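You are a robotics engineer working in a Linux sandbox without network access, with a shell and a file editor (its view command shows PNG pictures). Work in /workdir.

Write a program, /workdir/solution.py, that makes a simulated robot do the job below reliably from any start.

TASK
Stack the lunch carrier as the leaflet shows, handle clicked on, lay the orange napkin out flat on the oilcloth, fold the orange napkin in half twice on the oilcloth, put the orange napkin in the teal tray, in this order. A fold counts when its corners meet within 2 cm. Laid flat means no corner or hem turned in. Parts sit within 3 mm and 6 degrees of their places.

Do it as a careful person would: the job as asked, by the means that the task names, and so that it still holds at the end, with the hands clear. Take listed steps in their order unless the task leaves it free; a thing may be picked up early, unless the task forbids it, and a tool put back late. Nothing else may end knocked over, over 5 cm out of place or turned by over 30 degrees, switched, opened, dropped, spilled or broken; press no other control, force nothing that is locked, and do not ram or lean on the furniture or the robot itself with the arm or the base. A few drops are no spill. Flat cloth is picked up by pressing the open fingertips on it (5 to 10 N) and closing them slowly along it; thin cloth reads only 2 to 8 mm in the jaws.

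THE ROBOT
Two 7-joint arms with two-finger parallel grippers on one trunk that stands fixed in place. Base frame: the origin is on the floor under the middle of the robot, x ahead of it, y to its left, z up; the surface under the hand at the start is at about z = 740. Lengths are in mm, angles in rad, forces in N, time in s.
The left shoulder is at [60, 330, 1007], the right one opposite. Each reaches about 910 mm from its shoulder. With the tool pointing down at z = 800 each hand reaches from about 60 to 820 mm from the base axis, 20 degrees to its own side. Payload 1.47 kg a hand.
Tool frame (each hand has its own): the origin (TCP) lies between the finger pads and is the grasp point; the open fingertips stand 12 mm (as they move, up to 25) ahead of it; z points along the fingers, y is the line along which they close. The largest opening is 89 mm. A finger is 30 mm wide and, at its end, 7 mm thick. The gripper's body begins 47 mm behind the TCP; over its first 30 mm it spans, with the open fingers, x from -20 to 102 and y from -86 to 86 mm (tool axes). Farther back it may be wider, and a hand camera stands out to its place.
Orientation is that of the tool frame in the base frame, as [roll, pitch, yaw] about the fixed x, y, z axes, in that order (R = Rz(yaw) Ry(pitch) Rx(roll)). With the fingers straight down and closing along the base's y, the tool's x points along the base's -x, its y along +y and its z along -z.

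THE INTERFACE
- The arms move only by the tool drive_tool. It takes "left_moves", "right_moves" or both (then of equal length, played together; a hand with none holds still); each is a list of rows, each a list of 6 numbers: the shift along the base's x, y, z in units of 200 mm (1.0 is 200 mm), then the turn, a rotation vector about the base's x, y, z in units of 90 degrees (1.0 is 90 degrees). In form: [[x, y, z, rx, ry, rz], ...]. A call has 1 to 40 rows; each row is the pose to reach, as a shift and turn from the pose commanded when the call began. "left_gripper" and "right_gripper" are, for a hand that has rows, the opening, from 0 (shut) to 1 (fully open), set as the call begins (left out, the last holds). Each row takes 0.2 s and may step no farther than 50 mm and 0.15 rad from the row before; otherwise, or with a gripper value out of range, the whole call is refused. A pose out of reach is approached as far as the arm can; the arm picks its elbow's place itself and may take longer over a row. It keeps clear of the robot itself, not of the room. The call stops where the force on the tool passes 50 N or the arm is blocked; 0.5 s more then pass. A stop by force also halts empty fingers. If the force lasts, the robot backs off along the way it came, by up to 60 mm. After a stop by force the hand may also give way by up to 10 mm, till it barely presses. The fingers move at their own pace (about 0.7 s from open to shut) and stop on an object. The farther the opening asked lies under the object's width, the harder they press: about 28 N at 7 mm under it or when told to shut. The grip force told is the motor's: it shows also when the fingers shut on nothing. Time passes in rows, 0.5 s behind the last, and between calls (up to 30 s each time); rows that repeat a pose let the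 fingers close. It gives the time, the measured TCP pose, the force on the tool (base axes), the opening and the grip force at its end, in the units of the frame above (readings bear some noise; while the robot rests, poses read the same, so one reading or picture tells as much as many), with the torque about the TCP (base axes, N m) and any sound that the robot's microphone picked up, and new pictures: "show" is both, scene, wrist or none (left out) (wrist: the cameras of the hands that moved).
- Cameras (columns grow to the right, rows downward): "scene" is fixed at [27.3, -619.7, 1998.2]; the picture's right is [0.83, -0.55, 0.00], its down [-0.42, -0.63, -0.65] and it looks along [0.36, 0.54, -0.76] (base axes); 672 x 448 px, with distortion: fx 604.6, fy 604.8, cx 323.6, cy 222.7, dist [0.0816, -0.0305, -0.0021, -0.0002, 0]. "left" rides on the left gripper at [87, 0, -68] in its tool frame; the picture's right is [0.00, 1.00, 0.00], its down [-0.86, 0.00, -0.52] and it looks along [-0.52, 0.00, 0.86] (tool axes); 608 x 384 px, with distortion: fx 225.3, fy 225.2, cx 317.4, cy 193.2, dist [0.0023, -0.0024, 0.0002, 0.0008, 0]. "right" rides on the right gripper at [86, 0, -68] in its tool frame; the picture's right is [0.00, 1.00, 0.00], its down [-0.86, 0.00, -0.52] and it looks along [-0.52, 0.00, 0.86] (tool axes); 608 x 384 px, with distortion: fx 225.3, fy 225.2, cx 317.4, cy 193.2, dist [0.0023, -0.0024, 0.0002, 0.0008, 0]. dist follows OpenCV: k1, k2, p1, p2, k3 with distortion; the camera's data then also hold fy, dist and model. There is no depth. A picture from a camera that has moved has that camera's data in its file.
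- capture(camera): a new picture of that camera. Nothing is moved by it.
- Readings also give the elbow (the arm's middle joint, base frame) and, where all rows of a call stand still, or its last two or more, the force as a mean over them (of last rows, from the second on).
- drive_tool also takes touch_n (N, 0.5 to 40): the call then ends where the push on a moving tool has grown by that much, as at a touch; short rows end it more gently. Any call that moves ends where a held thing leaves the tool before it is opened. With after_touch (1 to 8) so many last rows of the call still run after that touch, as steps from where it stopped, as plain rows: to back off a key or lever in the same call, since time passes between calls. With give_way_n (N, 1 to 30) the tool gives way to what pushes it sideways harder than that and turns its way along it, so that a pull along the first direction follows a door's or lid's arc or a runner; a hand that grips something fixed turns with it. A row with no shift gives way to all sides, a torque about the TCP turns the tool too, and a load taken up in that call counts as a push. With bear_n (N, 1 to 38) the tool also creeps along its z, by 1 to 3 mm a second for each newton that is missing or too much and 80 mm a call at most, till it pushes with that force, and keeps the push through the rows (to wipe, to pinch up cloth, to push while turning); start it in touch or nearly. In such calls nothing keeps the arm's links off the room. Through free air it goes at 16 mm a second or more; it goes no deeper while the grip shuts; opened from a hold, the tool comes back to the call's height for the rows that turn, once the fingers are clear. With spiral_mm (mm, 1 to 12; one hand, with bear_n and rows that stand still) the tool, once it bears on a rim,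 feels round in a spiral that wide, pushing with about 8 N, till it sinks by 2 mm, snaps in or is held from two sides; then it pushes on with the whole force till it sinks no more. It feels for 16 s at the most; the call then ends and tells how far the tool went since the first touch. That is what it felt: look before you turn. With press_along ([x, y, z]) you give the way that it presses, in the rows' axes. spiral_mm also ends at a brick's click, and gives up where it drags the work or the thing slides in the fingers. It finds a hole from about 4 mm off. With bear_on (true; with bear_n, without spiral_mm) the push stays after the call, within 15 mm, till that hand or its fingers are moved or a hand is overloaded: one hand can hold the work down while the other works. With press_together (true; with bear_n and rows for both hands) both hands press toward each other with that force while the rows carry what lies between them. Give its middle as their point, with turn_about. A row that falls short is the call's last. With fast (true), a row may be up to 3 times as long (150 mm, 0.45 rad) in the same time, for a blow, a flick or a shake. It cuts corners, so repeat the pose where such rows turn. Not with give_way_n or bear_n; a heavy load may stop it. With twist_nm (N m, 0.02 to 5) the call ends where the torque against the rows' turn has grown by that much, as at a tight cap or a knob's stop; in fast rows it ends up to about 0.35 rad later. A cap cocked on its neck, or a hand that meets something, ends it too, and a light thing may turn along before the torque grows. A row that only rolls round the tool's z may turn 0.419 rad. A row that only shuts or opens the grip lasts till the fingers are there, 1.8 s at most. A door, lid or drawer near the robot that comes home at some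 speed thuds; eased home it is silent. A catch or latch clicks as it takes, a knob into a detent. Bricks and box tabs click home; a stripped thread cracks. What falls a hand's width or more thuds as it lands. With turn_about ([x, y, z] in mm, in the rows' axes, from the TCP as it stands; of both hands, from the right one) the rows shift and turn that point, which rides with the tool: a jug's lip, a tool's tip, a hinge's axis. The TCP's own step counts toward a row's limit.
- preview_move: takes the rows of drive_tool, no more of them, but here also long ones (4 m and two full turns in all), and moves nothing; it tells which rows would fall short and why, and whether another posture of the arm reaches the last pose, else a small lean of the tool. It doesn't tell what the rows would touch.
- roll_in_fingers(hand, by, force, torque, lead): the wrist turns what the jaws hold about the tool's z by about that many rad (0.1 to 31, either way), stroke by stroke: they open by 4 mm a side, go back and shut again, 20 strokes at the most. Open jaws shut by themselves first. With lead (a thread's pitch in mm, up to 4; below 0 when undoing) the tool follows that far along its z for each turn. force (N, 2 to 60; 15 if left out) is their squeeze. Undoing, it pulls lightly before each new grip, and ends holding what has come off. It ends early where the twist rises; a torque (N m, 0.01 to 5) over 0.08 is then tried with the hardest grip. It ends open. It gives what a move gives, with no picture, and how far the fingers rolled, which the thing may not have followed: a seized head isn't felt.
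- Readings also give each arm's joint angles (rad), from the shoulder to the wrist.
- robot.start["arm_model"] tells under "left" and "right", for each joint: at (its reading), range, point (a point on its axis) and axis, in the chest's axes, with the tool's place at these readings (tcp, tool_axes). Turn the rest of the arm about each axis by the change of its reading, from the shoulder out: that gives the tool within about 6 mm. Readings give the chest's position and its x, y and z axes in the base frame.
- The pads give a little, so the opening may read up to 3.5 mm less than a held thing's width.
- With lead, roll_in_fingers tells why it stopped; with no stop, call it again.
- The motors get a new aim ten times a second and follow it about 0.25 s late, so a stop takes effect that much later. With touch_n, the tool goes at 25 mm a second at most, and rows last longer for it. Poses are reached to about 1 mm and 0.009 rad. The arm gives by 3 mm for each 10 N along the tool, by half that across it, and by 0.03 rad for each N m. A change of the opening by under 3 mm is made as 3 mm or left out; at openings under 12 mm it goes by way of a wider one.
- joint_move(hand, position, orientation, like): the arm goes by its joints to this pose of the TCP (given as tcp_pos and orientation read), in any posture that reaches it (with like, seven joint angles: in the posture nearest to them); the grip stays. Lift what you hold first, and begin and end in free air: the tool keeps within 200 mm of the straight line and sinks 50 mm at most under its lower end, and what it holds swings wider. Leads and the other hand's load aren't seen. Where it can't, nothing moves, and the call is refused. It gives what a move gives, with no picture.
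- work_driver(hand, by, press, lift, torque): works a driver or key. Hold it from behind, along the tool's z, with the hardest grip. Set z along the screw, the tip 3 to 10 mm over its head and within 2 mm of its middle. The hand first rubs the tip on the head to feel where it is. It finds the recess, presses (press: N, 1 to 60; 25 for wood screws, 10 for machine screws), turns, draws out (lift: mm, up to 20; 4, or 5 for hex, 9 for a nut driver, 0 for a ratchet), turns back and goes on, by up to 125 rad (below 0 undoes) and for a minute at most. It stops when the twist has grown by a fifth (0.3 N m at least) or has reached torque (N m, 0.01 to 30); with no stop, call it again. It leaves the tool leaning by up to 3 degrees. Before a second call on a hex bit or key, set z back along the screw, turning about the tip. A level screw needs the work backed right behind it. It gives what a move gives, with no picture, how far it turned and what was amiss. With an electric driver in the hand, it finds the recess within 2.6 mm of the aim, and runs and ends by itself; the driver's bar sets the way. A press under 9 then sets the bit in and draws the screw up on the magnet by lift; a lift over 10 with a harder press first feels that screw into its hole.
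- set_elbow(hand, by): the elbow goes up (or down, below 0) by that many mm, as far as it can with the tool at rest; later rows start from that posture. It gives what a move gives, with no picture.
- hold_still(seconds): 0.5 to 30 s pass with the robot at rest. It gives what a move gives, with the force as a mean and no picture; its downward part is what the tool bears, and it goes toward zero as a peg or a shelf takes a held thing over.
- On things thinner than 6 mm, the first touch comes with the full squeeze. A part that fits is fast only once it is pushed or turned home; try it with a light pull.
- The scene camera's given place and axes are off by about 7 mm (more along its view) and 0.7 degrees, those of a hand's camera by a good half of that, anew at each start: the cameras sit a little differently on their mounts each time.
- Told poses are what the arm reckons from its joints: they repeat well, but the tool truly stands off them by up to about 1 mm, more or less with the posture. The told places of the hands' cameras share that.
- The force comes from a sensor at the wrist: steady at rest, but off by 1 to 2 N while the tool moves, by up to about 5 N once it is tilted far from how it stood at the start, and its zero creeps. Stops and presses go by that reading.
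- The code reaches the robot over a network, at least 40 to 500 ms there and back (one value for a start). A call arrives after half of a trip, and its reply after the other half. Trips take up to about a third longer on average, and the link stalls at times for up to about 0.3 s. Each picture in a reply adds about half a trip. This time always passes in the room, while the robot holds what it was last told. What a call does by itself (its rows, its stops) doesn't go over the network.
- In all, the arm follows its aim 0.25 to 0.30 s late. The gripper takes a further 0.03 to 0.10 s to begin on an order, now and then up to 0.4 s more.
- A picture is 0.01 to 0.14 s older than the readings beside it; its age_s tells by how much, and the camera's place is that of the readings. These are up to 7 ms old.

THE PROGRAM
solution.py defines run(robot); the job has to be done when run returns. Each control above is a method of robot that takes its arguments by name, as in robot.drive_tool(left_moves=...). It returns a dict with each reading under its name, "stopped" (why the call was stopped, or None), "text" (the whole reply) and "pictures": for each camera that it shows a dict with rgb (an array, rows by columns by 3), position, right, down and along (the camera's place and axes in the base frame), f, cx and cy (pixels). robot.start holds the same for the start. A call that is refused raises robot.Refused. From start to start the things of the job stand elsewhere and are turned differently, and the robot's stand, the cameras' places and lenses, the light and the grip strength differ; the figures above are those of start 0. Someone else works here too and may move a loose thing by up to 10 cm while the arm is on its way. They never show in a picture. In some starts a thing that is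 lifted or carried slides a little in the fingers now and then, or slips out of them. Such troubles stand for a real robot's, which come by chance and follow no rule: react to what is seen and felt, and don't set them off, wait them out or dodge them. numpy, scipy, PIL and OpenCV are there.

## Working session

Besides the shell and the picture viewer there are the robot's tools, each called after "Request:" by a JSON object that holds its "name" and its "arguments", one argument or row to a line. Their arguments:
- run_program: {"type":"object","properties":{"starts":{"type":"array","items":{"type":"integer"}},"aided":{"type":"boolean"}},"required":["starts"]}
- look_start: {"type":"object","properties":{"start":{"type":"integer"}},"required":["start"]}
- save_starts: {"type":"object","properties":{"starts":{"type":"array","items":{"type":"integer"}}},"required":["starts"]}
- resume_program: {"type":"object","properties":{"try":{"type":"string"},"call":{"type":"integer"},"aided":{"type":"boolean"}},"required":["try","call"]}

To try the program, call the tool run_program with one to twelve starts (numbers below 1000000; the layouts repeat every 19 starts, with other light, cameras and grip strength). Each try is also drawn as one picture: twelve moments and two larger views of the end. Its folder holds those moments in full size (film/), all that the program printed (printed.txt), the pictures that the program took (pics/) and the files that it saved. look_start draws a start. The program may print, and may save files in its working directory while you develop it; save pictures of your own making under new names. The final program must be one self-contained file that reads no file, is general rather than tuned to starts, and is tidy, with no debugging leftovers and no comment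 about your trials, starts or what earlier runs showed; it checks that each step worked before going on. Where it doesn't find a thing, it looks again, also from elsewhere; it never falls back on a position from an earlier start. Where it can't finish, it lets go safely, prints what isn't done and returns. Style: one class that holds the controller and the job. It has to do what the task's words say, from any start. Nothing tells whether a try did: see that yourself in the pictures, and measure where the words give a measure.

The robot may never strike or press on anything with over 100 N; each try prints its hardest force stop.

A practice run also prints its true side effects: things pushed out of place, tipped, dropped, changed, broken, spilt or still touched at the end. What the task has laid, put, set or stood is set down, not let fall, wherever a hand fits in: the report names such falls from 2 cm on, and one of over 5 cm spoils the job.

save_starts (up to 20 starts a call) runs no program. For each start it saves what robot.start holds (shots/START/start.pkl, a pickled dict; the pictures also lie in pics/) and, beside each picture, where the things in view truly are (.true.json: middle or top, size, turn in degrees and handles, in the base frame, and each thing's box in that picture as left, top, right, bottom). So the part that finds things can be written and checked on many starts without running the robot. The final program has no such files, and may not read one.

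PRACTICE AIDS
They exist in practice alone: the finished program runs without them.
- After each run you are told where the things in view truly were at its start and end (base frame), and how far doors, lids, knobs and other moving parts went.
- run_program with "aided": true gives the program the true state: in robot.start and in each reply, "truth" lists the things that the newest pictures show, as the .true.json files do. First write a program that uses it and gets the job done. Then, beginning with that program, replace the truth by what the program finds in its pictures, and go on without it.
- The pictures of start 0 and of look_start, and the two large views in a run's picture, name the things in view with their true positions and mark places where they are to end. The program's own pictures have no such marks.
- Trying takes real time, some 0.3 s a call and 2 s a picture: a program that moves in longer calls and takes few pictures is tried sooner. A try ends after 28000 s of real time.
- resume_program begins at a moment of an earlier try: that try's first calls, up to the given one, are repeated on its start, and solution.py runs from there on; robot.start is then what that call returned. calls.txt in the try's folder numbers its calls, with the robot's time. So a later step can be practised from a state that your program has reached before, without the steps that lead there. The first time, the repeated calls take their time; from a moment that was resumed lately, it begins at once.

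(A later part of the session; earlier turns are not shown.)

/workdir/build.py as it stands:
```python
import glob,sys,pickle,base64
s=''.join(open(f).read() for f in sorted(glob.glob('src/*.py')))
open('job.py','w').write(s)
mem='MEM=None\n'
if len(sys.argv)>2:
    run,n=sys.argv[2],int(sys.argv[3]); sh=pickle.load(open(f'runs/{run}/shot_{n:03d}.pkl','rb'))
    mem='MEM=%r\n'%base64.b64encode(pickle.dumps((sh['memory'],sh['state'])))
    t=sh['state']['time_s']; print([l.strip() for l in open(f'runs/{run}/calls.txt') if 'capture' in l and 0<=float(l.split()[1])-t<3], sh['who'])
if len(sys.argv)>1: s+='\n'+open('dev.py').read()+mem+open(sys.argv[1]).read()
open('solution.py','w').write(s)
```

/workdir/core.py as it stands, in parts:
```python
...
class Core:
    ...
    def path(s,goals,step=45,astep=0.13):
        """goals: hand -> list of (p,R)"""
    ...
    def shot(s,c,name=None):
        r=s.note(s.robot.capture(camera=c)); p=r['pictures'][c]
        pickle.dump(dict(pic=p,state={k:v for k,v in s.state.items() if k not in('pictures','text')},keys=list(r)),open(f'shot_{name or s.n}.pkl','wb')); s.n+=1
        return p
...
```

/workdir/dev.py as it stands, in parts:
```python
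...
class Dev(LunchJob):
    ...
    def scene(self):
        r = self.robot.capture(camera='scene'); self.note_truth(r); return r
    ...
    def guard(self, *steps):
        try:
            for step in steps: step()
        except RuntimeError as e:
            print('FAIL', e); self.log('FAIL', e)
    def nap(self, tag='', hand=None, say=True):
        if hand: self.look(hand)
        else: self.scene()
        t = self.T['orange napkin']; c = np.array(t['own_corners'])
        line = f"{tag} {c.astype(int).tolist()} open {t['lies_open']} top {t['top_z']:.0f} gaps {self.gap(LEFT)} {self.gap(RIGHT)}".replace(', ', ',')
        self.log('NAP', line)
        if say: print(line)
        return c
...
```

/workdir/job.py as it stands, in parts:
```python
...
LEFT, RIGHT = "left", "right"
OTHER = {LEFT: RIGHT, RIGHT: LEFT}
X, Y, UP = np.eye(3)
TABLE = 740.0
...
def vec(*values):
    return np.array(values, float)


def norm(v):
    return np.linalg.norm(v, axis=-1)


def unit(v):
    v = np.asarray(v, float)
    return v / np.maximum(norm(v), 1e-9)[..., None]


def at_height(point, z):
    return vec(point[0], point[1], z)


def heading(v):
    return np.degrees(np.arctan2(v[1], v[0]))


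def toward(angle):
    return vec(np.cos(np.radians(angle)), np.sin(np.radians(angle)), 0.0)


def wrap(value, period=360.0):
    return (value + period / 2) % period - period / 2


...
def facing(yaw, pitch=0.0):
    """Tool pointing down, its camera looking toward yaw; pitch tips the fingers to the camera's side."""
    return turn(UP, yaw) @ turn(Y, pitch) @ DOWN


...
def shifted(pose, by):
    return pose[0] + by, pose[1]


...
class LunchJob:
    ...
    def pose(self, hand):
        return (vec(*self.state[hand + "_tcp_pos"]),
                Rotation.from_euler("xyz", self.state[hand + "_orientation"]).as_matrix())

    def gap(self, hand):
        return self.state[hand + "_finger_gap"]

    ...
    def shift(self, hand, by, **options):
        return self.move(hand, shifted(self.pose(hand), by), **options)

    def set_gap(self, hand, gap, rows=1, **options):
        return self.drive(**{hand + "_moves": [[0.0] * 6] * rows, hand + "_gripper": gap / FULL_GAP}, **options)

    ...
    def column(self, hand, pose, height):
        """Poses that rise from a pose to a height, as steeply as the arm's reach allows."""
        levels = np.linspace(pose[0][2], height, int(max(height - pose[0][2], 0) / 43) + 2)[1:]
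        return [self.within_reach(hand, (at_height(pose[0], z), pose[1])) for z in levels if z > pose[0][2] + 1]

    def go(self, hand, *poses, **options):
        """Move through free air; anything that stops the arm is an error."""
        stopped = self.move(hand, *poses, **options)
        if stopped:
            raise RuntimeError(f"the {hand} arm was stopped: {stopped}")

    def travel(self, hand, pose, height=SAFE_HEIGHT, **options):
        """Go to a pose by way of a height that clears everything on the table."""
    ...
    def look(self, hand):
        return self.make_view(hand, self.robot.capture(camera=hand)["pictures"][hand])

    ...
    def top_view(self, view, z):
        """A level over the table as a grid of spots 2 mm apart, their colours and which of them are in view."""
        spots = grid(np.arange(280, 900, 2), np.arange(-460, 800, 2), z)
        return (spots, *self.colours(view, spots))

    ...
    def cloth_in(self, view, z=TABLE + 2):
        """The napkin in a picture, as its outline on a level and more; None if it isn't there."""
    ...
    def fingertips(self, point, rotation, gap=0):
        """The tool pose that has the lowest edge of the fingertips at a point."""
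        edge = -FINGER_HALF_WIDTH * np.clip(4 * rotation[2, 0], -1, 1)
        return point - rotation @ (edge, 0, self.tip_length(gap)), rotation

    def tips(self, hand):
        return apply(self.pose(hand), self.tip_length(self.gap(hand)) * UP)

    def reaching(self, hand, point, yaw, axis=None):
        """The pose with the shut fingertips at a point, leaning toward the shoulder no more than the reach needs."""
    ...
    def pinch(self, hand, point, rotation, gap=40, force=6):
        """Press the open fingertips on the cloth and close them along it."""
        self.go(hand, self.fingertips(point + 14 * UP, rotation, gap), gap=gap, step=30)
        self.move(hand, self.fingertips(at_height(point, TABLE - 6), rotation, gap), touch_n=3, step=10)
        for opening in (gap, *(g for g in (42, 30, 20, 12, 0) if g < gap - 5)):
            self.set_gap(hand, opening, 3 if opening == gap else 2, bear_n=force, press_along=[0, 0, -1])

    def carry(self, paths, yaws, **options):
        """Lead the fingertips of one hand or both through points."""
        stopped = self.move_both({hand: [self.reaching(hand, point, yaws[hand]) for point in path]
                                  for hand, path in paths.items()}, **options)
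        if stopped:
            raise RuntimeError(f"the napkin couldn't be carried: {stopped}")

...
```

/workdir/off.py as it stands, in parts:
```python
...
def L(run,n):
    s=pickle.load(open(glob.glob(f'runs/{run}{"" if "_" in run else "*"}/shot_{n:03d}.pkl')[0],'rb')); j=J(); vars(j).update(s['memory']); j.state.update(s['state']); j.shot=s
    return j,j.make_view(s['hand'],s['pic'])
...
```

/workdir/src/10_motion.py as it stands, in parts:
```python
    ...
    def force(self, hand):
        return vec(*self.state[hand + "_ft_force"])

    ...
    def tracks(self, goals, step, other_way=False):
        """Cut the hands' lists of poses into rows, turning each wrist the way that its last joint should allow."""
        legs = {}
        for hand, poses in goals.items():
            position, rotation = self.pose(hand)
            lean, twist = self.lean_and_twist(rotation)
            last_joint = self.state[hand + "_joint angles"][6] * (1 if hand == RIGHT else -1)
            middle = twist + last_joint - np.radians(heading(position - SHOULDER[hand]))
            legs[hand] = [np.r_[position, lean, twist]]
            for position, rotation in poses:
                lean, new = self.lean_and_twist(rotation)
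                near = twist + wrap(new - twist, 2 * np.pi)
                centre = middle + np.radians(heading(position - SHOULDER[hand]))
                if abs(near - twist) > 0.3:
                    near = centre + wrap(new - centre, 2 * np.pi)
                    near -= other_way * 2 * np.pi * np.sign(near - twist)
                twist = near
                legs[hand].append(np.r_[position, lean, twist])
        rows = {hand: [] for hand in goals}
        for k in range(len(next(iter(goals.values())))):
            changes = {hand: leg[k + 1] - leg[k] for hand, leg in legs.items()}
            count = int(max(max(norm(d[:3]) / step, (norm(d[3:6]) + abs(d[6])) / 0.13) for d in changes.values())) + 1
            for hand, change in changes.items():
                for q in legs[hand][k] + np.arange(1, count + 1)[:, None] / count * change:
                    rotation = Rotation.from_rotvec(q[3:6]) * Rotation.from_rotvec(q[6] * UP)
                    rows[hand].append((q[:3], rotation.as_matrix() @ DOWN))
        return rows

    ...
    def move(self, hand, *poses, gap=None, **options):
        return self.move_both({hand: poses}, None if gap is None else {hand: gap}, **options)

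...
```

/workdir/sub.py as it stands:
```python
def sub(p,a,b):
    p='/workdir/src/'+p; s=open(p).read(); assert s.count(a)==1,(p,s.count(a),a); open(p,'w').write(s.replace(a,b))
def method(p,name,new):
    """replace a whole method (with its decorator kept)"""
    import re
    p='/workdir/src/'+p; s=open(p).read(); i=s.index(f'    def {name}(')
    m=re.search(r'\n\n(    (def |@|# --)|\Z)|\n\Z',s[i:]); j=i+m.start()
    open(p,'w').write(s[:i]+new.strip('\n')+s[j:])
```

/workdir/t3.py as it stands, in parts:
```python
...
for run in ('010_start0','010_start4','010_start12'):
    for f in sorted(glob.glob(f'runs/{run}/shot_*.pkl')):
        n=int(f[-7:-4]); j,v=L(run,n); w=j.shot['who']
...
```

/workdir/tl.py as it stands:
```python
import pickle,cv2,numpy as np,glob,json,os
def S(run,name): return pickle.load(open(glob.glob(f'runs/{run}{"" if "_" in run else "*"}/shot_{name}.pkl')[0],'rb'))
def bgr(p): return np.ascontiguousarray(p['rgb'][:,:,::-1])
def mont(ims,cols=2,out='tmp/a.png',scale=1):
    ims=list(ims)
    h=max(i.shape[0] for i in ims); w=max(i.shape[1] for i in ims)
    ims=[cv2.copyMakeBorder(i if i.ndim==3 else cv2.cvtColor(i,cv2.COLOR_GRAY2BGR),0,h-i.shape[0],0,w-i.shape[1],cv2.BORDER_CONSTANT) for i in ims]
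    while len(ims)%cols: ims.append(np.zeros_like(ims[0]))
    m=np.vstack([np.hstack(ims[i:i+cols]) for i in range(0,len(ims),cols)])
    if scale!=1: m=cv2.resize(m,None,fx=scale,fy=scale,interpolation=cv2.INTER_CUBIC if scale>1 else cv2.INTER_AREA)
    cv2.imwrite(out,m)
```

Request:
{"name": "run_program", "arguments": {
  "starts": [1,7,13],
  "aided": true
}}

```text
start 1: the program ran to its end; ended at 227 s after 112 calls; force stops 0; side effects: lunch napkin is still touched; picture: runs/017_start1/film.png
truly, at the start (base frame, mm): lunch carrier middle [545.0, 29.0, 835.0], turned -93.0 degrees; red lunch pot middle [378.0, 47.0, 767.0], turned -92.0 degrees; yellow lunch pot middle [700.0, 17.0, 767.0], turned -92.0 degrees; carrier lid middle [470.0, -132.0, 754.0], turned -90.0 degrees; lunch spoon middle [680.0, -181.0, 746.0], turned 93.0 degrees; carrier handle middle [658.0, -104.0, 755.0], turned -3.0 degrees; orange napkin middle [426.0, 572.0, 770.0], its own corners [[468.0, 579.0, 741.0], [479.0, 473.0, 741.0], [488.0, 542.0, 762.0], [380.0, 664.0, 742.0]], 16% lying open; oilcloth top [540.0, 320.0, 740.0], turned -90.0 degrees; lunch tray top [690.0, 640.0, 744.0], turned -90.0 degrees; white stave middle [568.0, -423.0, 814.0], turned -90.0 degrees; blue stave middle [568.0, -345.0, 814.0], turned -90.0 degrees; red stave middle [614.0, -423.0, 814.0], turned -90.0 degrees; white stave middle [614.0, -345.0, 814.0], turned -90.0 degrees; red stave middle [568.0, -267.0, 814.0], turned -90.0 degrees; blue stave middle [660.0, -423.0, 814.0], turned -90.0 degrees; tension hoop middle [444.0, -333.0, 748.0], turned -60.0 degrees
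truly, at the end (base frame, mm): lunch carrier middle [545.0, 29.0, 835.0], turned -93.0 degrees; red lunch pot middle [391.0, 50.0, 767.0], turned -75.0 degrees; yellow lunch pot middle [700.0, 17.0, 767.0], turned -92.0 degrees; carrier lid middle [470.0, -132.0, 754.0], turned -90.0 degrees; lunch spoon middle [680.0, -181.0, 746.0], turned 93.0 degrees; carrier handle middle [658.0, -104.0, 755.0], turned -3.0 degrees; orange napkin middle [421.0, 254.0, 785.0], its own corners [[440.0, 129.0, 741.0], [434.0, 417.0, 741.0], [530.0, 319.0, 741.0], [356.0, 164.0, 826.0]], 30% lying open; oilcloth top [540.0, 320.0, 740.0], turned -90.0 degrees; lunch tray top [690.0, 640.0, 744.0], turned -90.0 degrees; teal tray middle [690.0, 640.0, 755.0], turned -90.0 degrees
heap [[468,579,741],[479,473,741],[488,542,762],[380,664,742]] open 0.16 top 814 gaps 0.0 0.0
grab left [467.4 504.4] yaw 201 gap 4.4
lay1 [[486,326,740],[489,536,744],[542,566,741],[383,349,745]] open 0.46 top 791 gaps 0.0 0.0
tip angle 98
grab right [327.1 382.5] yaw 286 gap 2.4
lay2 [[331,117,806],[463,132,765],[404,210,741],[298,54,784]] open 0.3 top 865 gaps 0.0 2.0
area 0.26 pick [306. 240.] r 244 ang 99
grab left [317.2 218.8] yaw 208 gap 2.4
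stretch 243 [ 0.8 -2.5  0.6] [ 0.1  2.3 -0.9] True
pair0 hang [[703,185,889],[733,475,877],[714,489,914],[702,244,963]] open 0.14 top 1055 gaps 1.6 2.0
lay3 [[550,162,741],[540,464,756],[498,451,741],[389,194,741]] open 0.55 top 774 gaps 0.0 2.0
area 0.53 pick [532. 460.] r 314 ang 100
grab left [515.7 442.4] yaw 137 gap 2.4
stretch 278 [ 0.7 -3.1  0.6] [ 0.3  2.6 -0.3] True
pair1 hang [[727,290,932],[692,511,1020],[682,373,812],[693,208,962]] open 0.23 top 1056 gaps 2.4 2.0
lay4 [[535,246,741],[383,475,741],[562,357,741],[389,172,741]] open 0.4 top 774 gaps 0.0 2.0
area 0.35 pick [554. 356.] r 261 ang 101
grab left [531.3 348.3] yaw 109 gap 1.6
FAIL the napkin couldn't be carried: stopped in row 15 (left hand): the held thing left the tool; the commanded pose is now the measured one

start 7: the program ran to its end; ended at 237 s after 125 calls; force stops 0; side effects: none; picture: runs/017_start7/film.png
truly, at the start (base frame, mm): lunch carrier middle [548.0, -80.0, 835.0], turned -90.0 degrees; red lunch pot middle [391.0, -10.0, 767.0], turned 99.0 degrees; yellow lunch pot middle [702.0, -80.0, 767.0], turned -90.0 degrees; carrier lid middle [469.0, -231.0, 754.0], turned -90.0 degrees; lunch spoon middle [638.0, -263.0, 746.0], turned 90.0 degrees; carrier handle middle [668.0, -197.0, 755.0], turned -8.0 degrees; orange napkin middle [466.0, 505.0, 767.0], its own corners [[504.0, 518.0, 740.0], [508.0, 402.0, 741.0], [527.0, 498.0, 767.0], [362.0, 567.0, 742.0]], 19% lying open; oilcloth top [540.0, 220.0, 740.0], turned -90.0 degrees; lunch tray top [690.0, 540.0, 744.0], turned -90.0 degrees; blue stave middle [568.0, -445.0, 814.0], turned -90.0 degrees; white stave middle [568.0, -523.0, 814.0], turned -90.0 degrees; red stave middle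 [568.0, -367.0, 814.0], turned -90.0 degrees; white stave middle [614.0, -445.0, 814.0], turned -90.0 degrees; red stave middle [614.0, -523.0, 814.0], turned -90.0 degrees; tension hoop middle [444.0, -433.0, 748.0], turned -60.0 degrees; blue stave middle [614.0, -367.0, 814.0], turned -90.0 degrees
truly, at the end (base frame, mm): lunch carrier middle [548.0, -80.0, 835.0], turned -90.0 degrees; red lunch pot middle [383.0, -24.0, 767.0], turned 118.0 degrees; yellow lunch pot middle [702.0, -80.0, 767.0], turned -90.0 degrees; carrier lid middle [469.0, -231.0, 754.0], turned -90.0 degrees; lunch spoon middle [638.0, -263.0, 746.0], turned 90.0 degrees; carrier handle middle [668.0, -197.0, 755.0], turned -8.0 degrees; orange napkin middle [450.0, 209.0, 745.0], its own corners [[396.0, 379.0, 748.0], [635.0, 303.0, 749.0], [470.0, 54.0, 741.0], [362.0, 111.0, 744.0]], 70% lying open; oilcloth top [540.0, 220.0, 740.0], turned -90.0 degrees; lunch tray top [690.0, 540.0, 744.0], turned -90.0 degrees; red stave middle [568.0, -367.0, 814.0], turned -90.0 degrees; blue stave middle [614.0, -367.0, 814.0], turned -90.0 degrees; tension hoop middle [444.0, -433.0, 748.0], turned -60.0 degrees; blue stave middle [568.0, -445.0, 814.0], turned -90.0 degrees; white stave middle [660.0, -367.0, 814.0], turned -90.0 degrees; white stave middle [614.0, -445.0, 814.0], turned -90.0 degrees
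heap [[504,518,740],[508,402,741],[527,498,767],[362,567,742]] open 0.19 top 823 gaps 0.0 0.0
grab left [500.7 432.9] yaw 198 gap 3.1
lay1 [[467,210,741],[477,394,768],[355,247,744],[408,163,741]] open 0.39 top 771 gaps 0.0 0.0
tip angle 121
grab right [417.4 188.1] yaw 337 gap 2.5
lay2 [[389,154,741],[529,303,741],[374,161,741],[293,27,740]] open 0.54 top 773 gaps 0.0 1.9
area 0.55 pick [538. 170.] r 312 ang 123
grab left [519.6 185.4] yaw 230 gap 2.8
stretch 305 [ 0.3 -0.8 -0.3] [ 0.   0.5 -0.2] False
pair0 hang [[687,361,921],[665,474,968],[673,241,806],[689,130,1006]] open 0.16 top 1060 gaps 2.8 1.9
lay3 [[484,327,752],[424,397,741],[583,189,741],[386,96,742]] open 0.52 top 771 gaps 0.0 1.9
area 0.52 pick [576. 196.] r 250 ang 101
grab left [552.7 201.6] yaw 256 gap 0.9
stretch 272 [ 0.4 -0.1 -0.3] [ 0.  -0.1 -0.4] False
pair1 hang [[713,82,755],[628,188,741],[637,175,790],[691,123,1006]] open 0.14 top 1044 gaps 0.0 1.9
lay4 [[628,42,743],[584,179,741],[535,170,741],[389,96,741]] open 0.31 top 777 gaps 0.0 1.9
area 0.29 pick [628.  60.] r 266 ang 114
grab left [610.7  76.6] yaw 226 gap 1.2
stretch 291 [ 0.3 -2.6 -0.3] [ 0.   2.7 -0.2] False
pair2 hang [[709,406,1016],[668,363,756],[600,131,814],[670,145,1017]] open 0.12 top 1054 gaps 0.9 2.8
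end [[396,379,748],[635,303,749],[470,54,741],[362,111,744]] open 0.7 top 770 gaps 0.0 60.1

start 13: the program ran to its end; ended at 274 s after 125 calls; force stops 0; side effects: none; picture: runs/017_start13/film.png
truly, at the start (base frame, mm): lunch carrier middle [549.0, 4.0, 835.0], turned -94.0 degrees; red lunch pot middle [385.0, -23.0, 767.0], turned -93.0 degrees; yellow lunch pot middle [701.0, -44.0, 767.0], turned -90.0 degrees; carrier lid middle [470.0, -182.0, 754.0], turned -90.0 degrees; lunch spoon middle [637.0, -213.0, 746.0], turned 90.0 degrees; carrier handle middle [658.0, -164.0, 749.0], turned -175.0 degrees; orange napkin middle [442.0, 609.0, 764.0], its own corners [[485.0, 614.0, 740.0], [445.0, 507.0, 741.0], [464.0, 603.0, 799.0], [395.0, 708.0, 743.0]], 19% lying open; oilcloth top [540.0, 270.0, 740.0], turned -90.0 degrees; lunch tray top [690.0, 590.0, 744.0], turned -90.0 degrees; teal tray middle [690.0, 590.0, 755.0], turned -90.0 degrees
truly, at the end (base frame, mm): lunch carrier middle [549.0, 4.0, 835.0], turned -94.0 degrees; red lunch pot middle [385.0, -23.0, 767.0], turned -93.0 degrees; yellow lunch pot middle [701.0, -44.0, 767.0], turned -90.0 degrees; carrier lid middle [470.0, -182.0, 754.0], turned -90.0 degrees; lunch spoon middle [637.0, -213.0, 746.0], turned 90.0 degrees; carrier handle middle [658.0, -164.0, 749.0], turned -175.0 degrees; orange napkin middle [412.0, 295.0, 748.0], its own corners [[484.0, 224.0, 741.0], [482.0, 474.0, 745.0], [429.0, 398.0, 749.0], [401.0, 150.0, 741.0]], 46% lying open; oilcloth top [540.0, 270.0, 740.0], turned -90.0 degrees; lunch tray top [690.0, 590.0, 744.0], turned -90.0 degrees; red stave middle [568.0, -317.0, 814.0], turned -90.0 degrees;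 blue stave middle [614.0, -317.0, 814.0], turned -90.0 degrees; tension hoop middle [444.0, -383.0, 748.0], turned -60.0 degrees; blue stave middle [568.0, -395.0, 814.0], turned -90.0 degrees; white stave middle [660.0, -317.0, 814.0], turned -90.0 degrees; white stave middle [614.0, -395.0, 814.0], turned -90.0 degrees; red stave middle [660.0, -395.0, 814.0], turned -90.0 degrees
heap [[485,614,740],[445,507,741],[464,603,799],[395,708,743]] open 0.19 top 815 gaps 0.0 0.0
grab left [448.6 533.6] yaw 169 gap 2.0
lay1 [[484,264,741],[471,444,768],[384,257,743],[397,214,741]] open 0.37 top 772 gaps 0.0 0.0
tip angle 131
grab right [393.5 234.8] yaw 342 gap 2.3
lay2 [[469,145,741],[499,282,743],[395,247,741],[308,2,745]] open 0.52 top 794 gaps 0.0 2.0
area 0.56 pick [322. 282.] r 295 ang 96
grab left [334.2 261.3] yaw 211 gap 2.6
stretch 272 [ 0.5 -2.8 -0.3] [-0.7  1.9  0. ] True
pair0 hang [[707,203,792],[713,494,866],[701,433,977],[703,162,1032]] open 0.18 top 1053 gaps 3.3 2.0
lay3 [[642,182,741],[562,482,743],[430,403,741],[382,139,741]] open 0.79 top 761 gaps 0.0 2.0
area 0.80 pick [632. 188.] r 274 ang 104
grab left [611.9 201.2] yaw 237 gap 1.7
stretch 229 [ 0.4 -3.2 -0.2] [-0.9  2.9  0.2] True
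pair1 hang [[710,400,1027],[661,388,741],[673,145,777],[700,168,1032]] open 0.11 top 1058 gaps 1.3 2.0
lay4 [[399,399,748],[651,387,741],[573,156,741],[383,160,741]] open 0.62 top 772 gaps 0.0 2.0
area 0.62 pick [620. 212.] r 263 ang 151
grab left [599.6 224.6] yaw 238 gap 3.6
stretch 264 [ 0.3 -2.7 -0.3] [-0.4  2.3  0.1] True
pair2 hang [[615,246,855],[723,483,911],[684,404,1071],[704,171,1033]] open 0.18 top 1071 gaps 2.3 2.0
end [[484,224,741],[482,474,745],[429,398,749],[401,150,741]] open 0.46 top 771 gaps 0.0 60.4
```

```bash
cd /workdir && cat >> off.py <<'E'
def top(j,v,x=(280,800),y=(-60,660),outline=True,truth=True,z=TABLE+2):
    spots,col,seen=j.top_view(v,z)
    a=np.ascontiguousarray(col[...,::-1].clip(0,255).astype(np.uint8))
    c=j.cloth_in(v) if outline else None
    if c:
        for p in c.outline[::2]: a[int((p[0]-280)/2),int((p[1]+460)/2)]=(255,0,0)
    a=np.ascontiguousarray(a[(x[0]-280)//2:(x[1]-280)//2,(y[0]+460)//2:(y[1]+460)//2][::-1,::-1])
    t={t['name']:t for t in j.shot.get('truth') or []}.get('orange napkin')
    if truth and t:
        for k,p in enumerate(t['own_corners']):
            u=(int((y[1]-p[1])/2),int((x[1]-p[0])/2)); cv2.circle(a,u,3,(0,255,0),1); cv2.putText(a,str(k),(u[0]+3,u[1]-3),0,0.4,(0,80,0),1)
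    return a
def shots(run,key=''):
    out=[]
    for f in sorted(glob.glob(f'runs/{run}/shot_*.pkl')):
        if key in pickle.load(open(f,'rb'))['who']: out.append(int(f[-7:-4]))
    return out
def tops(runs,key,cols=None,scale=1,skip=0,**k):
    rows=[[top(*L(r,n),**k) for n in shots(r,key)[skip:]] for r in runs]
    w=cols or max(map(len,rows)); ims=[]
    for row in rows: ims+=row+[np.zeros((1,1,3),np.uint8)]*(-len(row)%w)
    mont(ims,w,scale=scale)
E
python3 -c "
from off import *
tops(['017_start1','017_start7','017_start13'],'survey',skip=1)"
```

```text
(no output)
```

View /workdir/tmp/a.png

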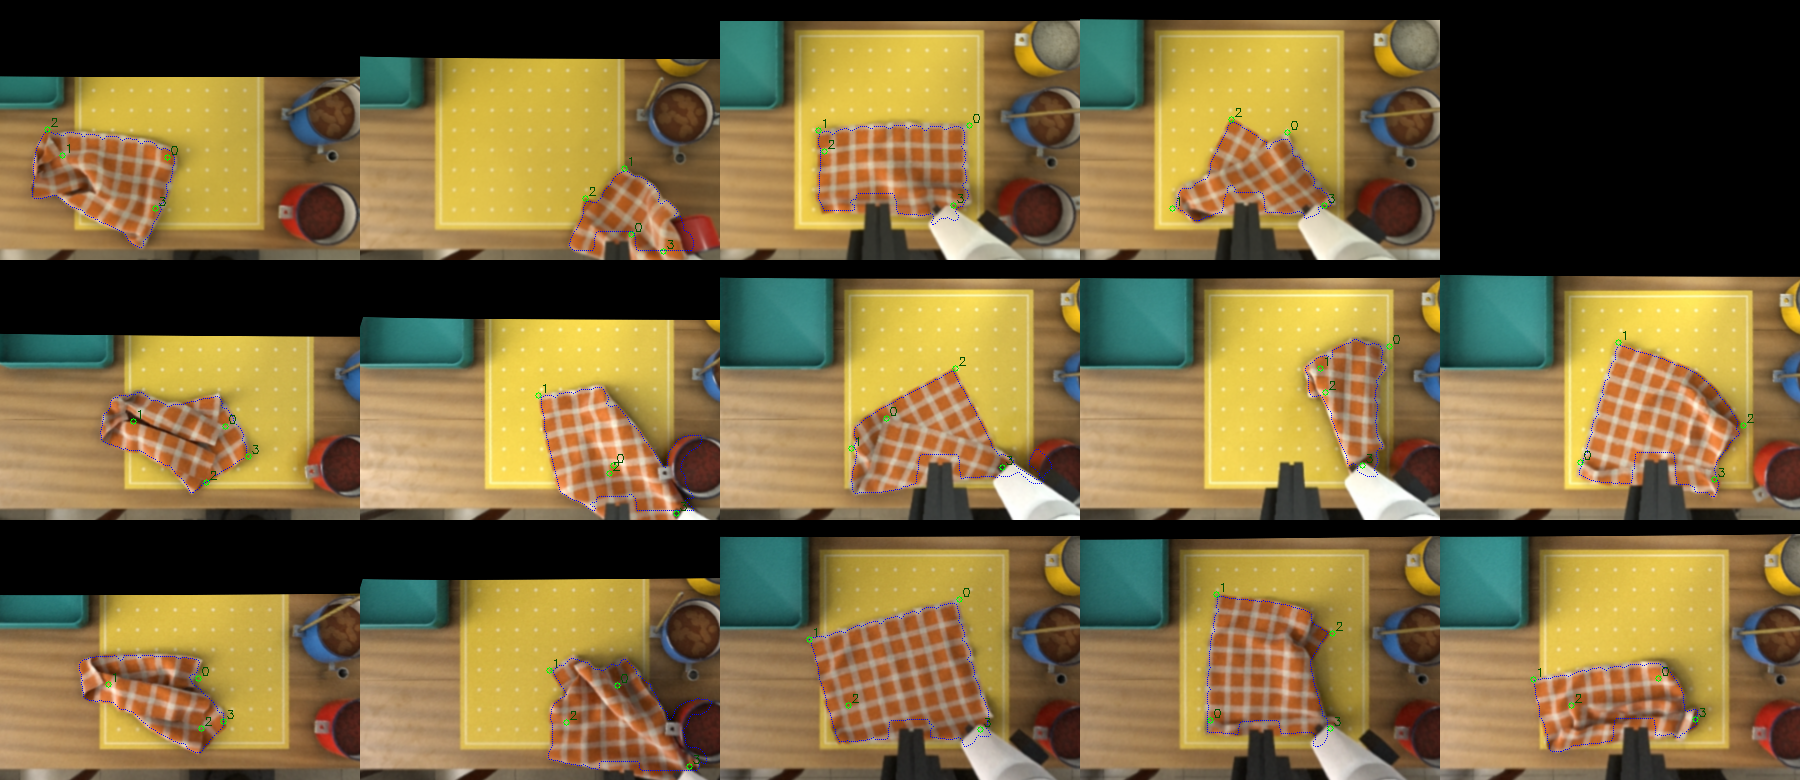

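```bash
cd /workdir && pip list 2>/dev/null | wc -l; python3 -c "import mujoco" ; grep -n "LOOK" runs/017_start13/log.txt | tail -7; cat > exp.py <<'E'

def run(robot):
    j=Dev(robot)
    def release(hand):
        j.set_gap(hand,60,2); j.go(hand,*j.column(hand,j.pose(hand),850))
    def test(k,a,b,mode,gap,inside):
        c=j.nap('',say=False); tip=at_height(c[k],TABLE); u=unit(at_height(c[a]-c[k],0)); w=unit(at_height(c[b]-c[k],0)); w=unit(w-(w@u)*u)
        d=unit(u+w) if mode=='diag' else w
        p=tip+d*(inside+gap/2)+(0 if mode=='diag' else 22*u)
        R=facing(180+wrap(heading(d)+90-180,180))
        j.travel(LEFT,j.fingertips(p+60*UP,R,gap),850,gap=gap); j.pinch(LEFT,p,R,gap); j.look(LEFT); g=j.gap(LEFT)
        j.go(LEFT,j.fingertips(p+50*UP+10*d,R),step=25,rest=1); j.look(LEFT); g2=j.gap(LEFT)
        j.go(LEFT,j.fingertips(p+4*UP-(gap/2)*d,R),step=15,rest=1)
        j.set_gap(LEFT,60,2); j.look(LEFT); j.shift(LEFT,50*UP); c2=j.nap('',LEFT,False)
        print(mode,gap,inside,'gap',g,g2,'tip moved %.0f z %.0f'%((c2[k]-c[k])@d,c2[k][2]))
    def main():
        release(RIGHT); j.travel(RIGHT,(vec(380,-150,1030),facing(270)))
        j.look(LEFT)
        test(1,0,2,'diag',40,4); test(0,1,3,'hem',30,-2); test(0,1,3,'hem',40,6); test(0,1,3,'diag',30,12)
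    j.guard(main)
E
python3 - <<'E'
import sys; sys.path.insert(0,'/workdir')
from off import *
print(shots('017_start13','survey'))
E
```

```text
0
21:[49] LOOK 006 right main/calibrate/look_at
24:[56] LOOK 007 left main/survey/look_at
39:[96] LOOK 008 left main/survey/look_at
53:[135] LOOK 009 left main/survey/look_at
72:[178] LOOK 010 left main/survey/look_at
91:[224] LOOK 011 left main/survey/look_at
113:[272] LOOK 012 left main/survey/look_at
[7, 8, 9, 10, 11, 12]
```

```bash
cd /workdir && python3 -c "import mujoco; print(mujoco.__version__)" 2>&1; python3 build.py exp.py 017_start13 10
```

```text
3.10.0
['82 178.8 s capture', '83 179.4 s capture'] main/survey/look_at
```

Request:
{"name": "resume_program", "arguments": {
  "try": "017_start13",
  "call": 82,
  "aided": true
}}

```text
start 13: the program ran to its end; ended at 313 s after 74 calls; force stops 0; side effects: none; picture: runs/018_start13/film.png
truly, at the start (base frame, mm): lunch carrier middle [549.0, 4.0, 835.0], turned -94.0 degrees; red lunch pot middle [385.0, -23.0, 767.0], turned -93.0 degrees; yellow lunch pot middle [701.0, -44.0, 767.0], turned -90.0 degrees; carrier lid middle [470.0, -182.0, 754.0], turned -90.0 degrees; lunch spoon middle [637.0, -213.0, 746.0], turned 90.0 degrees; carrier handle middle [658.0, -164.0, 749.0], turned -175.0 degrees; orange napkin middle [442.0, 609.0, 764.0], its own corners [[485.0, 614.0, 740.0], [445.0, 507.0, 741.0], [464.0, 603.0, 799.0], [395.0, 708.0, 743.0]], 19% lying open; oilcloth top [540.0, 270.0, 740.0], turned -90.0 degrees; lunch tray top [690.0, 590.0, 744.0], turned -90.0 degrees; teal tray middle [690.0, 590.0, 755.0], turned -90.0 degrees
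truly, at the end (base frame, mm): lunch carrier middle [549.0, 4.0, 835.0], turned -94.0 degrees; red lunch pot middle [385.0, -23.0, 767.0], turned -93.0 degrees; yellow lunch pot middle [701.0, -44.0, 767.0], turned -90.0 degrees; carrier lid middle [470.0, -182.0, 754.0], turned -90.0 degrees; lunch spoon middle [637.0, -213.0, 746.0], turned 90.0 degrees; carrier handle middle [658.0, -164.0, 749.0], turned -175.0 degrees; orange napkin middle [523.0, 310.0, 743.0], its own corners [[716.0, 228.0, 741.0], [586.0, 492.0, 741.0], [448.0, 415.0, 741.0], [440.0, 132.0, 741.0]], 84% lying open; oilcloth top [540.0, 270.0, 740.0], turned -90.0 degrees; red stave middle [568.0, -317.0, 814.0], turned -90.0 degrees; leaflet middle [1021.0, 300.0, 873.0], turned 90.0 degrees; blue stave middle [614.0, -317.0, 814.0], turned -90.0 degrees; teal tray middle [700.0, 596.0, 755.0], turned -88.0 degrees; tension hoop middle [444.0, -383.0, 748.0], turned -60.0 degrees; blue stave middle [568.0, -395.0, 814.0], turned -90.0 degrees; white stave middle [660.0, -317.0, 814.0], turned -90.0 degrees; white stave middle [614.0, -395.0, 814.0], turned -90.0 degrees
diag 40 4 gap 2.3 2.3 tip moved -20 z 741
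hem 30 -2 gap 0.0 0.0 tip moved -9 z 741
hem 40 6 gap 2.3 2.3 tip moved -27 z 741
diag 30 12 gap 1.7 1.3 tip moved -20 z 741
```

```bash
cd /workdir && cat >> off.py <<'E'
def crops(run,ns,cols=4,box=(170,130,440,330),scale=1.6):
    ims=[]
    for n in ns:
        j,v=L(run,n); im=np.ascontiguousarray(bgr(j.shot['pic'])[box[1]:box[3],box[0]:box[2]]); cv2.putText(im,f"{n}{v.hand[0]}",(3,12),0,0.4,(255,0,0),1); ims.append(im)
    mont(ims,cols,scale=scale)
E
python3 -c "
from off import *
crops('018_start13',range(1,17),box=(185,130,455,330))"; grep -c . runs/018_start13/log.txt; grep "pinch" runs/018_start13/log.txt | head -8 | cut -c1-130
```

```text
74
[193] test/pinch l 2 [549.1 461.  778.6] F [ 0.5 -0.1 -0.3] gap 39.9   j [-0.7  0.5  0.5  2.1 -0.3  0.7 -0.6]
[194] test/pinch l 3 [549.2 460.9 765.5] F [ 0.6 -0.2  0.3] gap 39.9 {'touch_n': 3} STOP  the force on the tool changed by as much
[196] pinch/set_gap l 3 [549.9 461.4 765.3] F [-0.8 -0.6  6.6] gap 40.3 {'bear_n': 6, 'press_along': [0, 0, -1]}  j [-0.7  0.5  0.
[198] pinch/set_gap l 2 [550.5 460.9 766.2] F [ 0.  -1.5  6.9] gap 28.4 {'bear_n': 6, 'press_along': [0, 0, -1]}  j [-0.7  0.5  0.
[199] pinch/set_gap l 2 [550.5 461.1 766.5] F [ 1.3 -0.8  5.9] gap 18.2 {'bear_n': 6, 'press_along': [0, 0, -1]}  j [-0.7  0.5  0.
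[206] pinch/set_gap l 2 [550.6 461.2 766.3] F [ 0.  -0.1  6.5] gap 9.9 {'bear_n': 6, 'press_along': [0, 0, -1]}  j [-0.7  0.5  0.4
[212] pinch/set_gap l 2 [550.4 460.9 765.9] F [-1.  -1.5  6.8] gap 2.3 {'bear_n': 6, 'press_along': [0, 0, -1]}  j [-0.7  0.5  0.4
[227] test/pinch l 2 [641.8 225.4 779.1] F [ 0.7 -0.6  0. ] gap 29.7   j [-0.3  0.7  0.6  1.7 -0.5  0.9 -0.8]
```

View /workdir/tmp/a.png

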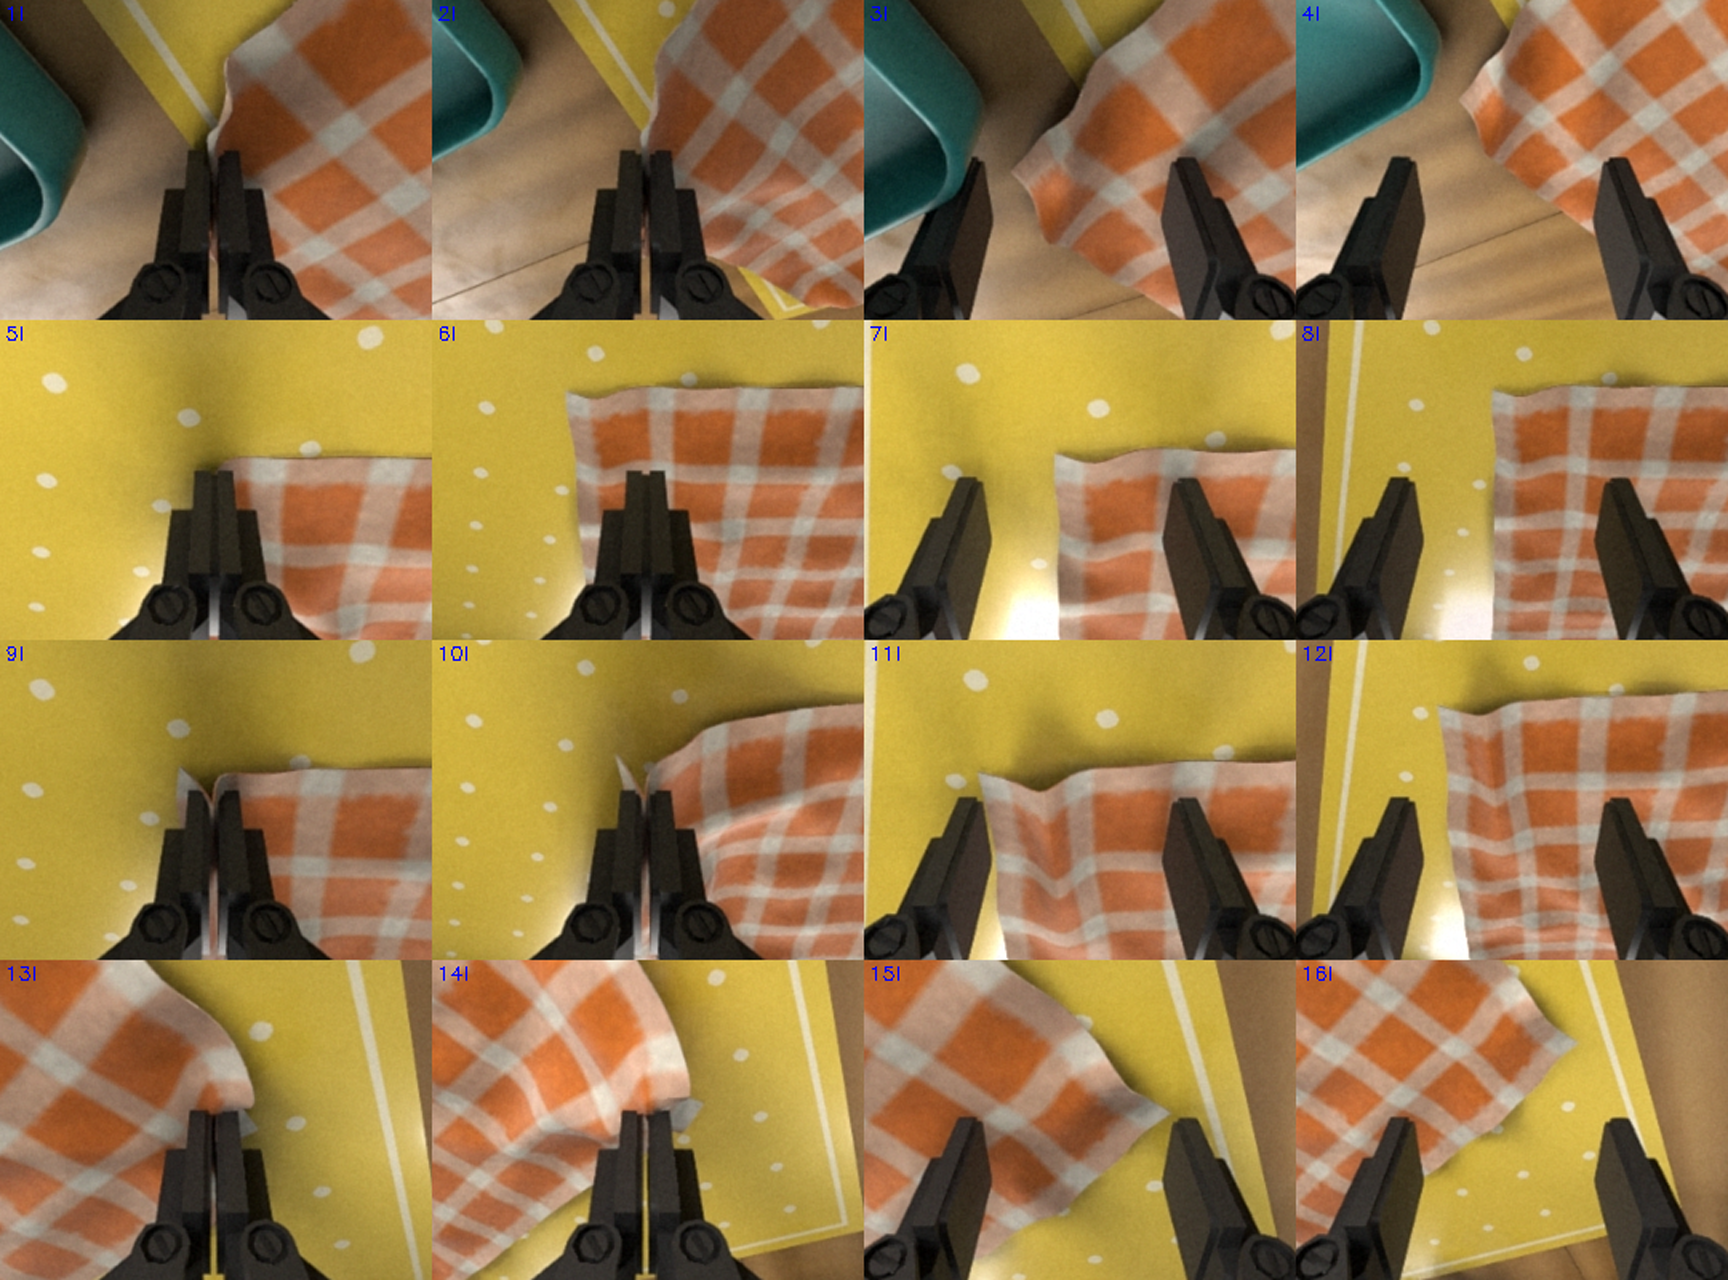

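```bash
cd /workdir && python3 - <<'E'
from sub import *
sub('src/10_motion.py',"count = int(max(max(norm(d[:3]) / step, (norm(d[3:6]) + abs(d[6])) / 0.13) for d in changes.values())) + 1",
"count = 1 + int(max(max(norm(d[:3]) / step, (norm(d[3:6]) + abs(d[6])) / max(0.13, step / 350))\n                                for d in changes.values()))")
E
cat > exp.py <<'E'

def run(robot):
    j=Dev(robot); O=j.oilcloth[0]; side={LEFT:Y,RIGHT:-Y}
    def release(hand):
        j.set_gap(hand,50,2); j.go(hand,*j.column(hand,j.pose(hand),850))
    def grab(hand,p,yaw):
        R=j.reaching(hand,p,yaw,axis=toward(yaw+90))[1]
        j.travel(hand,j.fingertips(p+70*UP,R,40),900,gap=40); j.pinch(hand,p,R)
        print('grab',hand,p[:2],'yaw %.0f'%yaw,'gap',j.gap(hand))
    def both(pts,d,yaws,**k): j.carry({h:[O+vec(x,0,z)+side[h]*d/2 for x,z in pts] for h in OTHER},yaws,**k)
    def span(yaws):
        both([(-90,330)],200,yaws,rest=2)
        s=j.move(LEFT,shifted(j.pose(LEFT),90*Y),touch_n=2.5,step=3)
        d=norm(j.tips(LEFT)-j.tips(RIGHT)); print(yaws,'span %.0f'%d,j.force(LEFT),j.state['right_wrist_torque'],j.state['left_wrist_torque'],j.gap(LEFT),j.gap(RIGHT)); 
        both([(-90,330)],200,yaws); return d
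    def main():
        c=j.nap('',say=False); u=unit(at_height(c[3]-c[0],0)); w=unit(at_height(c[1]-c[0],0))
        grab(LEFT,at_height(c[0],TABLE)+26*u+26*w,heading(u)%360)
        print('hem',heading(u))
        j.carry({h:[at_height(j.tips(h),900)] for h in OTHER},{LEFT:heading(u)%360,RIGHT:315})
        yl=270
        ds={}
        for yr in (315,270,225,180,135,90,180,270): 
            ds[yr]=span({LEFT:yl,RIGHT:yr})
        for yr in (270,180,90):
            y={LEFT:yl,RIGHT:yr}; d=ds[yr]-8
            both([(-90,330),(150,320)],d,y,rest=8); c=j.nap(f'hang{yr}')
            both([(40,250),(-150,25),(-175,8)],d,y,step=30,rest=1); j.nap('slow')
            both([(-100,200),(-50,320),(150,320)],d,y,rest=8)
            both([(40,250),(-150,25),(-175,8)],d,y,step=100,rest=1,fast=True); j.nap('fast')
            both([(-100,200),(-90,330)],d,y)
    j.guard(main)
E
python3 build.py exp.py 017_start13 10
```

```text
['82 178.8 s capture', '83 179.4 s capture'] main/survey/look_atTraceback (most recent call last):
  File "<stdin>", line 2, in <module>
  File "/workdir/sub.py", line 2, in sub
    p='/workdir/src/'+p; s=open(p).read(); assert s.count(a)==1,(p,s.count(a),a); open(p,'w').write(s.replace(a,b))
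                           ~~~~^^^
FileNotFoundError: [Errno 2] No such file or directory: '/workdir/src/src/10_motion.py'
```

Request:
{"name": "resume_program", "arguments": {
  "try": "017_start13",
  "call": 82,
  "aided": true
}}

```text
start 13: the program ran to its end; ended at 336 s after 58 calls; force stops 0; side effects: lunch napkin is still touched; picture: runs/019_start13/film.png
truly, at the start (base frame, mm): lunch carrier middle [549.0, 4.0, 835.0], turned -94.0 degrees; red lunch pot middle [385.0, -23.0, 767.0], turned -93.0 degrees; yellow lunch pot middle [701.0, -44.0, 767.0], turned -90.0 degrees; carrier lid middle [470.0, -182.0, 754.0], turned -90.0 degrees; lunch spoon middle [637.0, -213.0, 746.0], turned 90.0 degrees; carrier handle middle [658.0, -164.0, 749.0], turned -175.0 degrees; orange napkin middle [442.0, 609.0, 764.0], its own corners [[485.0, 614.0, 740.0], [445.0, 507.0, 741.0], [464.0, 603.0, 799.0], [395.0, 708.0, 743.0]], 19% lying open; oilcloth top [540.0, 270.0, 740.0], turned -90.0 degrees; lunch tray top [690.0, 590.0, 744.0], turned -90.0 degrees; teal tray middle [690.0, 590.0, 755.0], turned -90.0 degrees
truly, at the end (base frame, mm): lunch carrier middle [549.0, 4.0, 835.0], turned -94.0 degrees; red lunch pot middle [385.0, -23.0, 767.0], turned -93.0 degrees; yellow lunch pot middle [701.0, -44.0, 767.0], turned -90.0 degrees; carrier lid middle [470.0, -182.0, 754.0], turned -90.0 degrees; lunch spoon middle [637.0, -213.0, 746.0], turned 90.0 degrees; carrier handle middle [658.0, -164.0, 749.0], turned -175.0 degrees; orange napkin middle [451.0, 265.0, 988.0], its own corners [[455.0, 421.0, 1057.0], [444.0, 353.0, 811.0], [412.0, 298.0, 947.0], [450.0, 149.0, 1068.0]], 11% lying open; oilcloth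 top [540.0, 270.0, 740.0], turned -90.0 degrees; lunch tray top [690.0, 590.0, 744.0], turned -90.0 degrees
grab left [609.6 202.9] yaw 189 gap 2.3
hem -170.60916344360652
{'left': 270, 'right': 315} span 228 [ 0.5 -2.  -0.2] [0.07, -0.04, 0.04] [0.0, 0.03, -0.01] 2.3 2.0
{'left': 270, 'right': 270} span 220 [ 0.2 -2.1 -0.4] [0.01, -0.05, 0.01] [0.0, 0.01, -0.01] 2.3 2.0
{'left': 270, 'right': 225} span 216 [ 0.1 -2.1 -0.8] [0.05, -0.05, 0.01] [0.02, -0.01, -0.01] 2.3 2.0
{'left': 270, 'right': 180} span 241 [-0.1 -1.5 -0.5] [0.08, -0.06, -0.03] [-0.02, 0.0, 0.0] 2.3 2.0
{'left': 270, 'right': 135} span 256 [ 0.6 -1.8 -0.5] [0.08, -0.09, 0.0] [-0.06, 0.08, 0.0] 2.3 2.0
{'left': 270, 'right': 90} span 257 [ 0.2 -1.9 -0.9] [0.03, -0.01, 0.04] [-0.03, 0.0, -0.01] 2.3 2.0
{'left': 270, 'right': 180} span 242 [ 0.3 -1.7 -0.9] [0.06, -0.07, -0.04] [-0.03, 0.05, -0.02] 2.3 2.0
{'left': 270, 'right': 270} span 218 [ 0.2 -1.8 -0.5] [0.11, -0.08, 0.0] [-0.02, 0.03, -0.01] 2.3 2.0
hang270 [[700,400,1050],[684,370,793],[635,144,828],[691,160,1054]] open 0.11 top 1073 gaps 2.3 2.0
slow [[377,400,741],[605,365,741],[522,111,741],[364,159,744]] open 0.57 top 769 gaps 2.3 2.0
fast [[378,400,741],[625,372,741],[559,156,746],[364,160,743]] open 0.64 top 777 gaps 2.3 2.0
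hang180 [[697,414,1047],[682,381,794],[671,300,871],[688,156,1050]] open 0.1 top 1074 gaps 2.3 2.0
slow [[379,412,742],[578,339,741],[467,224,749],[361,154,743]] open 0.49 top 774 gaps 2.3 2.0
fast [[378,413,741],[615,335,741],[473,229,747],[361,154,743]] open 0.51 top 771 gaps 2.3 2.0
hang90 [[695,420,1047],[688,351,801],[678,299,934],[691,149,1057]] open 0.11 top 1077 gaps 2.3 2.0
slow [[377,420,741],[577,340,741],[447,263,745],[366,149,744]] open 0.44 top 769 gaps 2.3 2.0
fast [[376,420,741],[612,336,741],[448,270,750],[366,149,744]] open 0.45 top 772 gaps 2.3 2.0
```

```bash
cd /workdir && python3 - <<'E'
from sub import *
sub('10_motion.py',"count = int(max(max(norm(d[:3]) / step, (norm(d[3:6]) + abs(d[6])) / 0.13) for d in changes.values())) + 1",
"count = 1 + int(max(max(norm(d[:3]) / step, (norm(d[3:6]) + abs(d[6])) / max(0.13, step / 350))\n                                for d in changes.values()))")
E
cat >> off.py <<'E'
def scenes(run,ns=None,cols=3,box=(130,60,400,330),scale=2):
    fs=sorted(glob.glob(f'runs/{run}/pics/*scene.png')); fs=fs if ns is None else [fs[n] for n in ns]
    mont([cv2.imread(f)[box[1]:box[3],box[0]:box[2]] for f in fs],cols,scale=scale)
E
ls runs/019_start13/pics | grep scene.png | wc -l; python3 -c "
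from off import *
scenes('019_start13',range(-9,0),box=(170,90,440,300))"
```

```text
10
```

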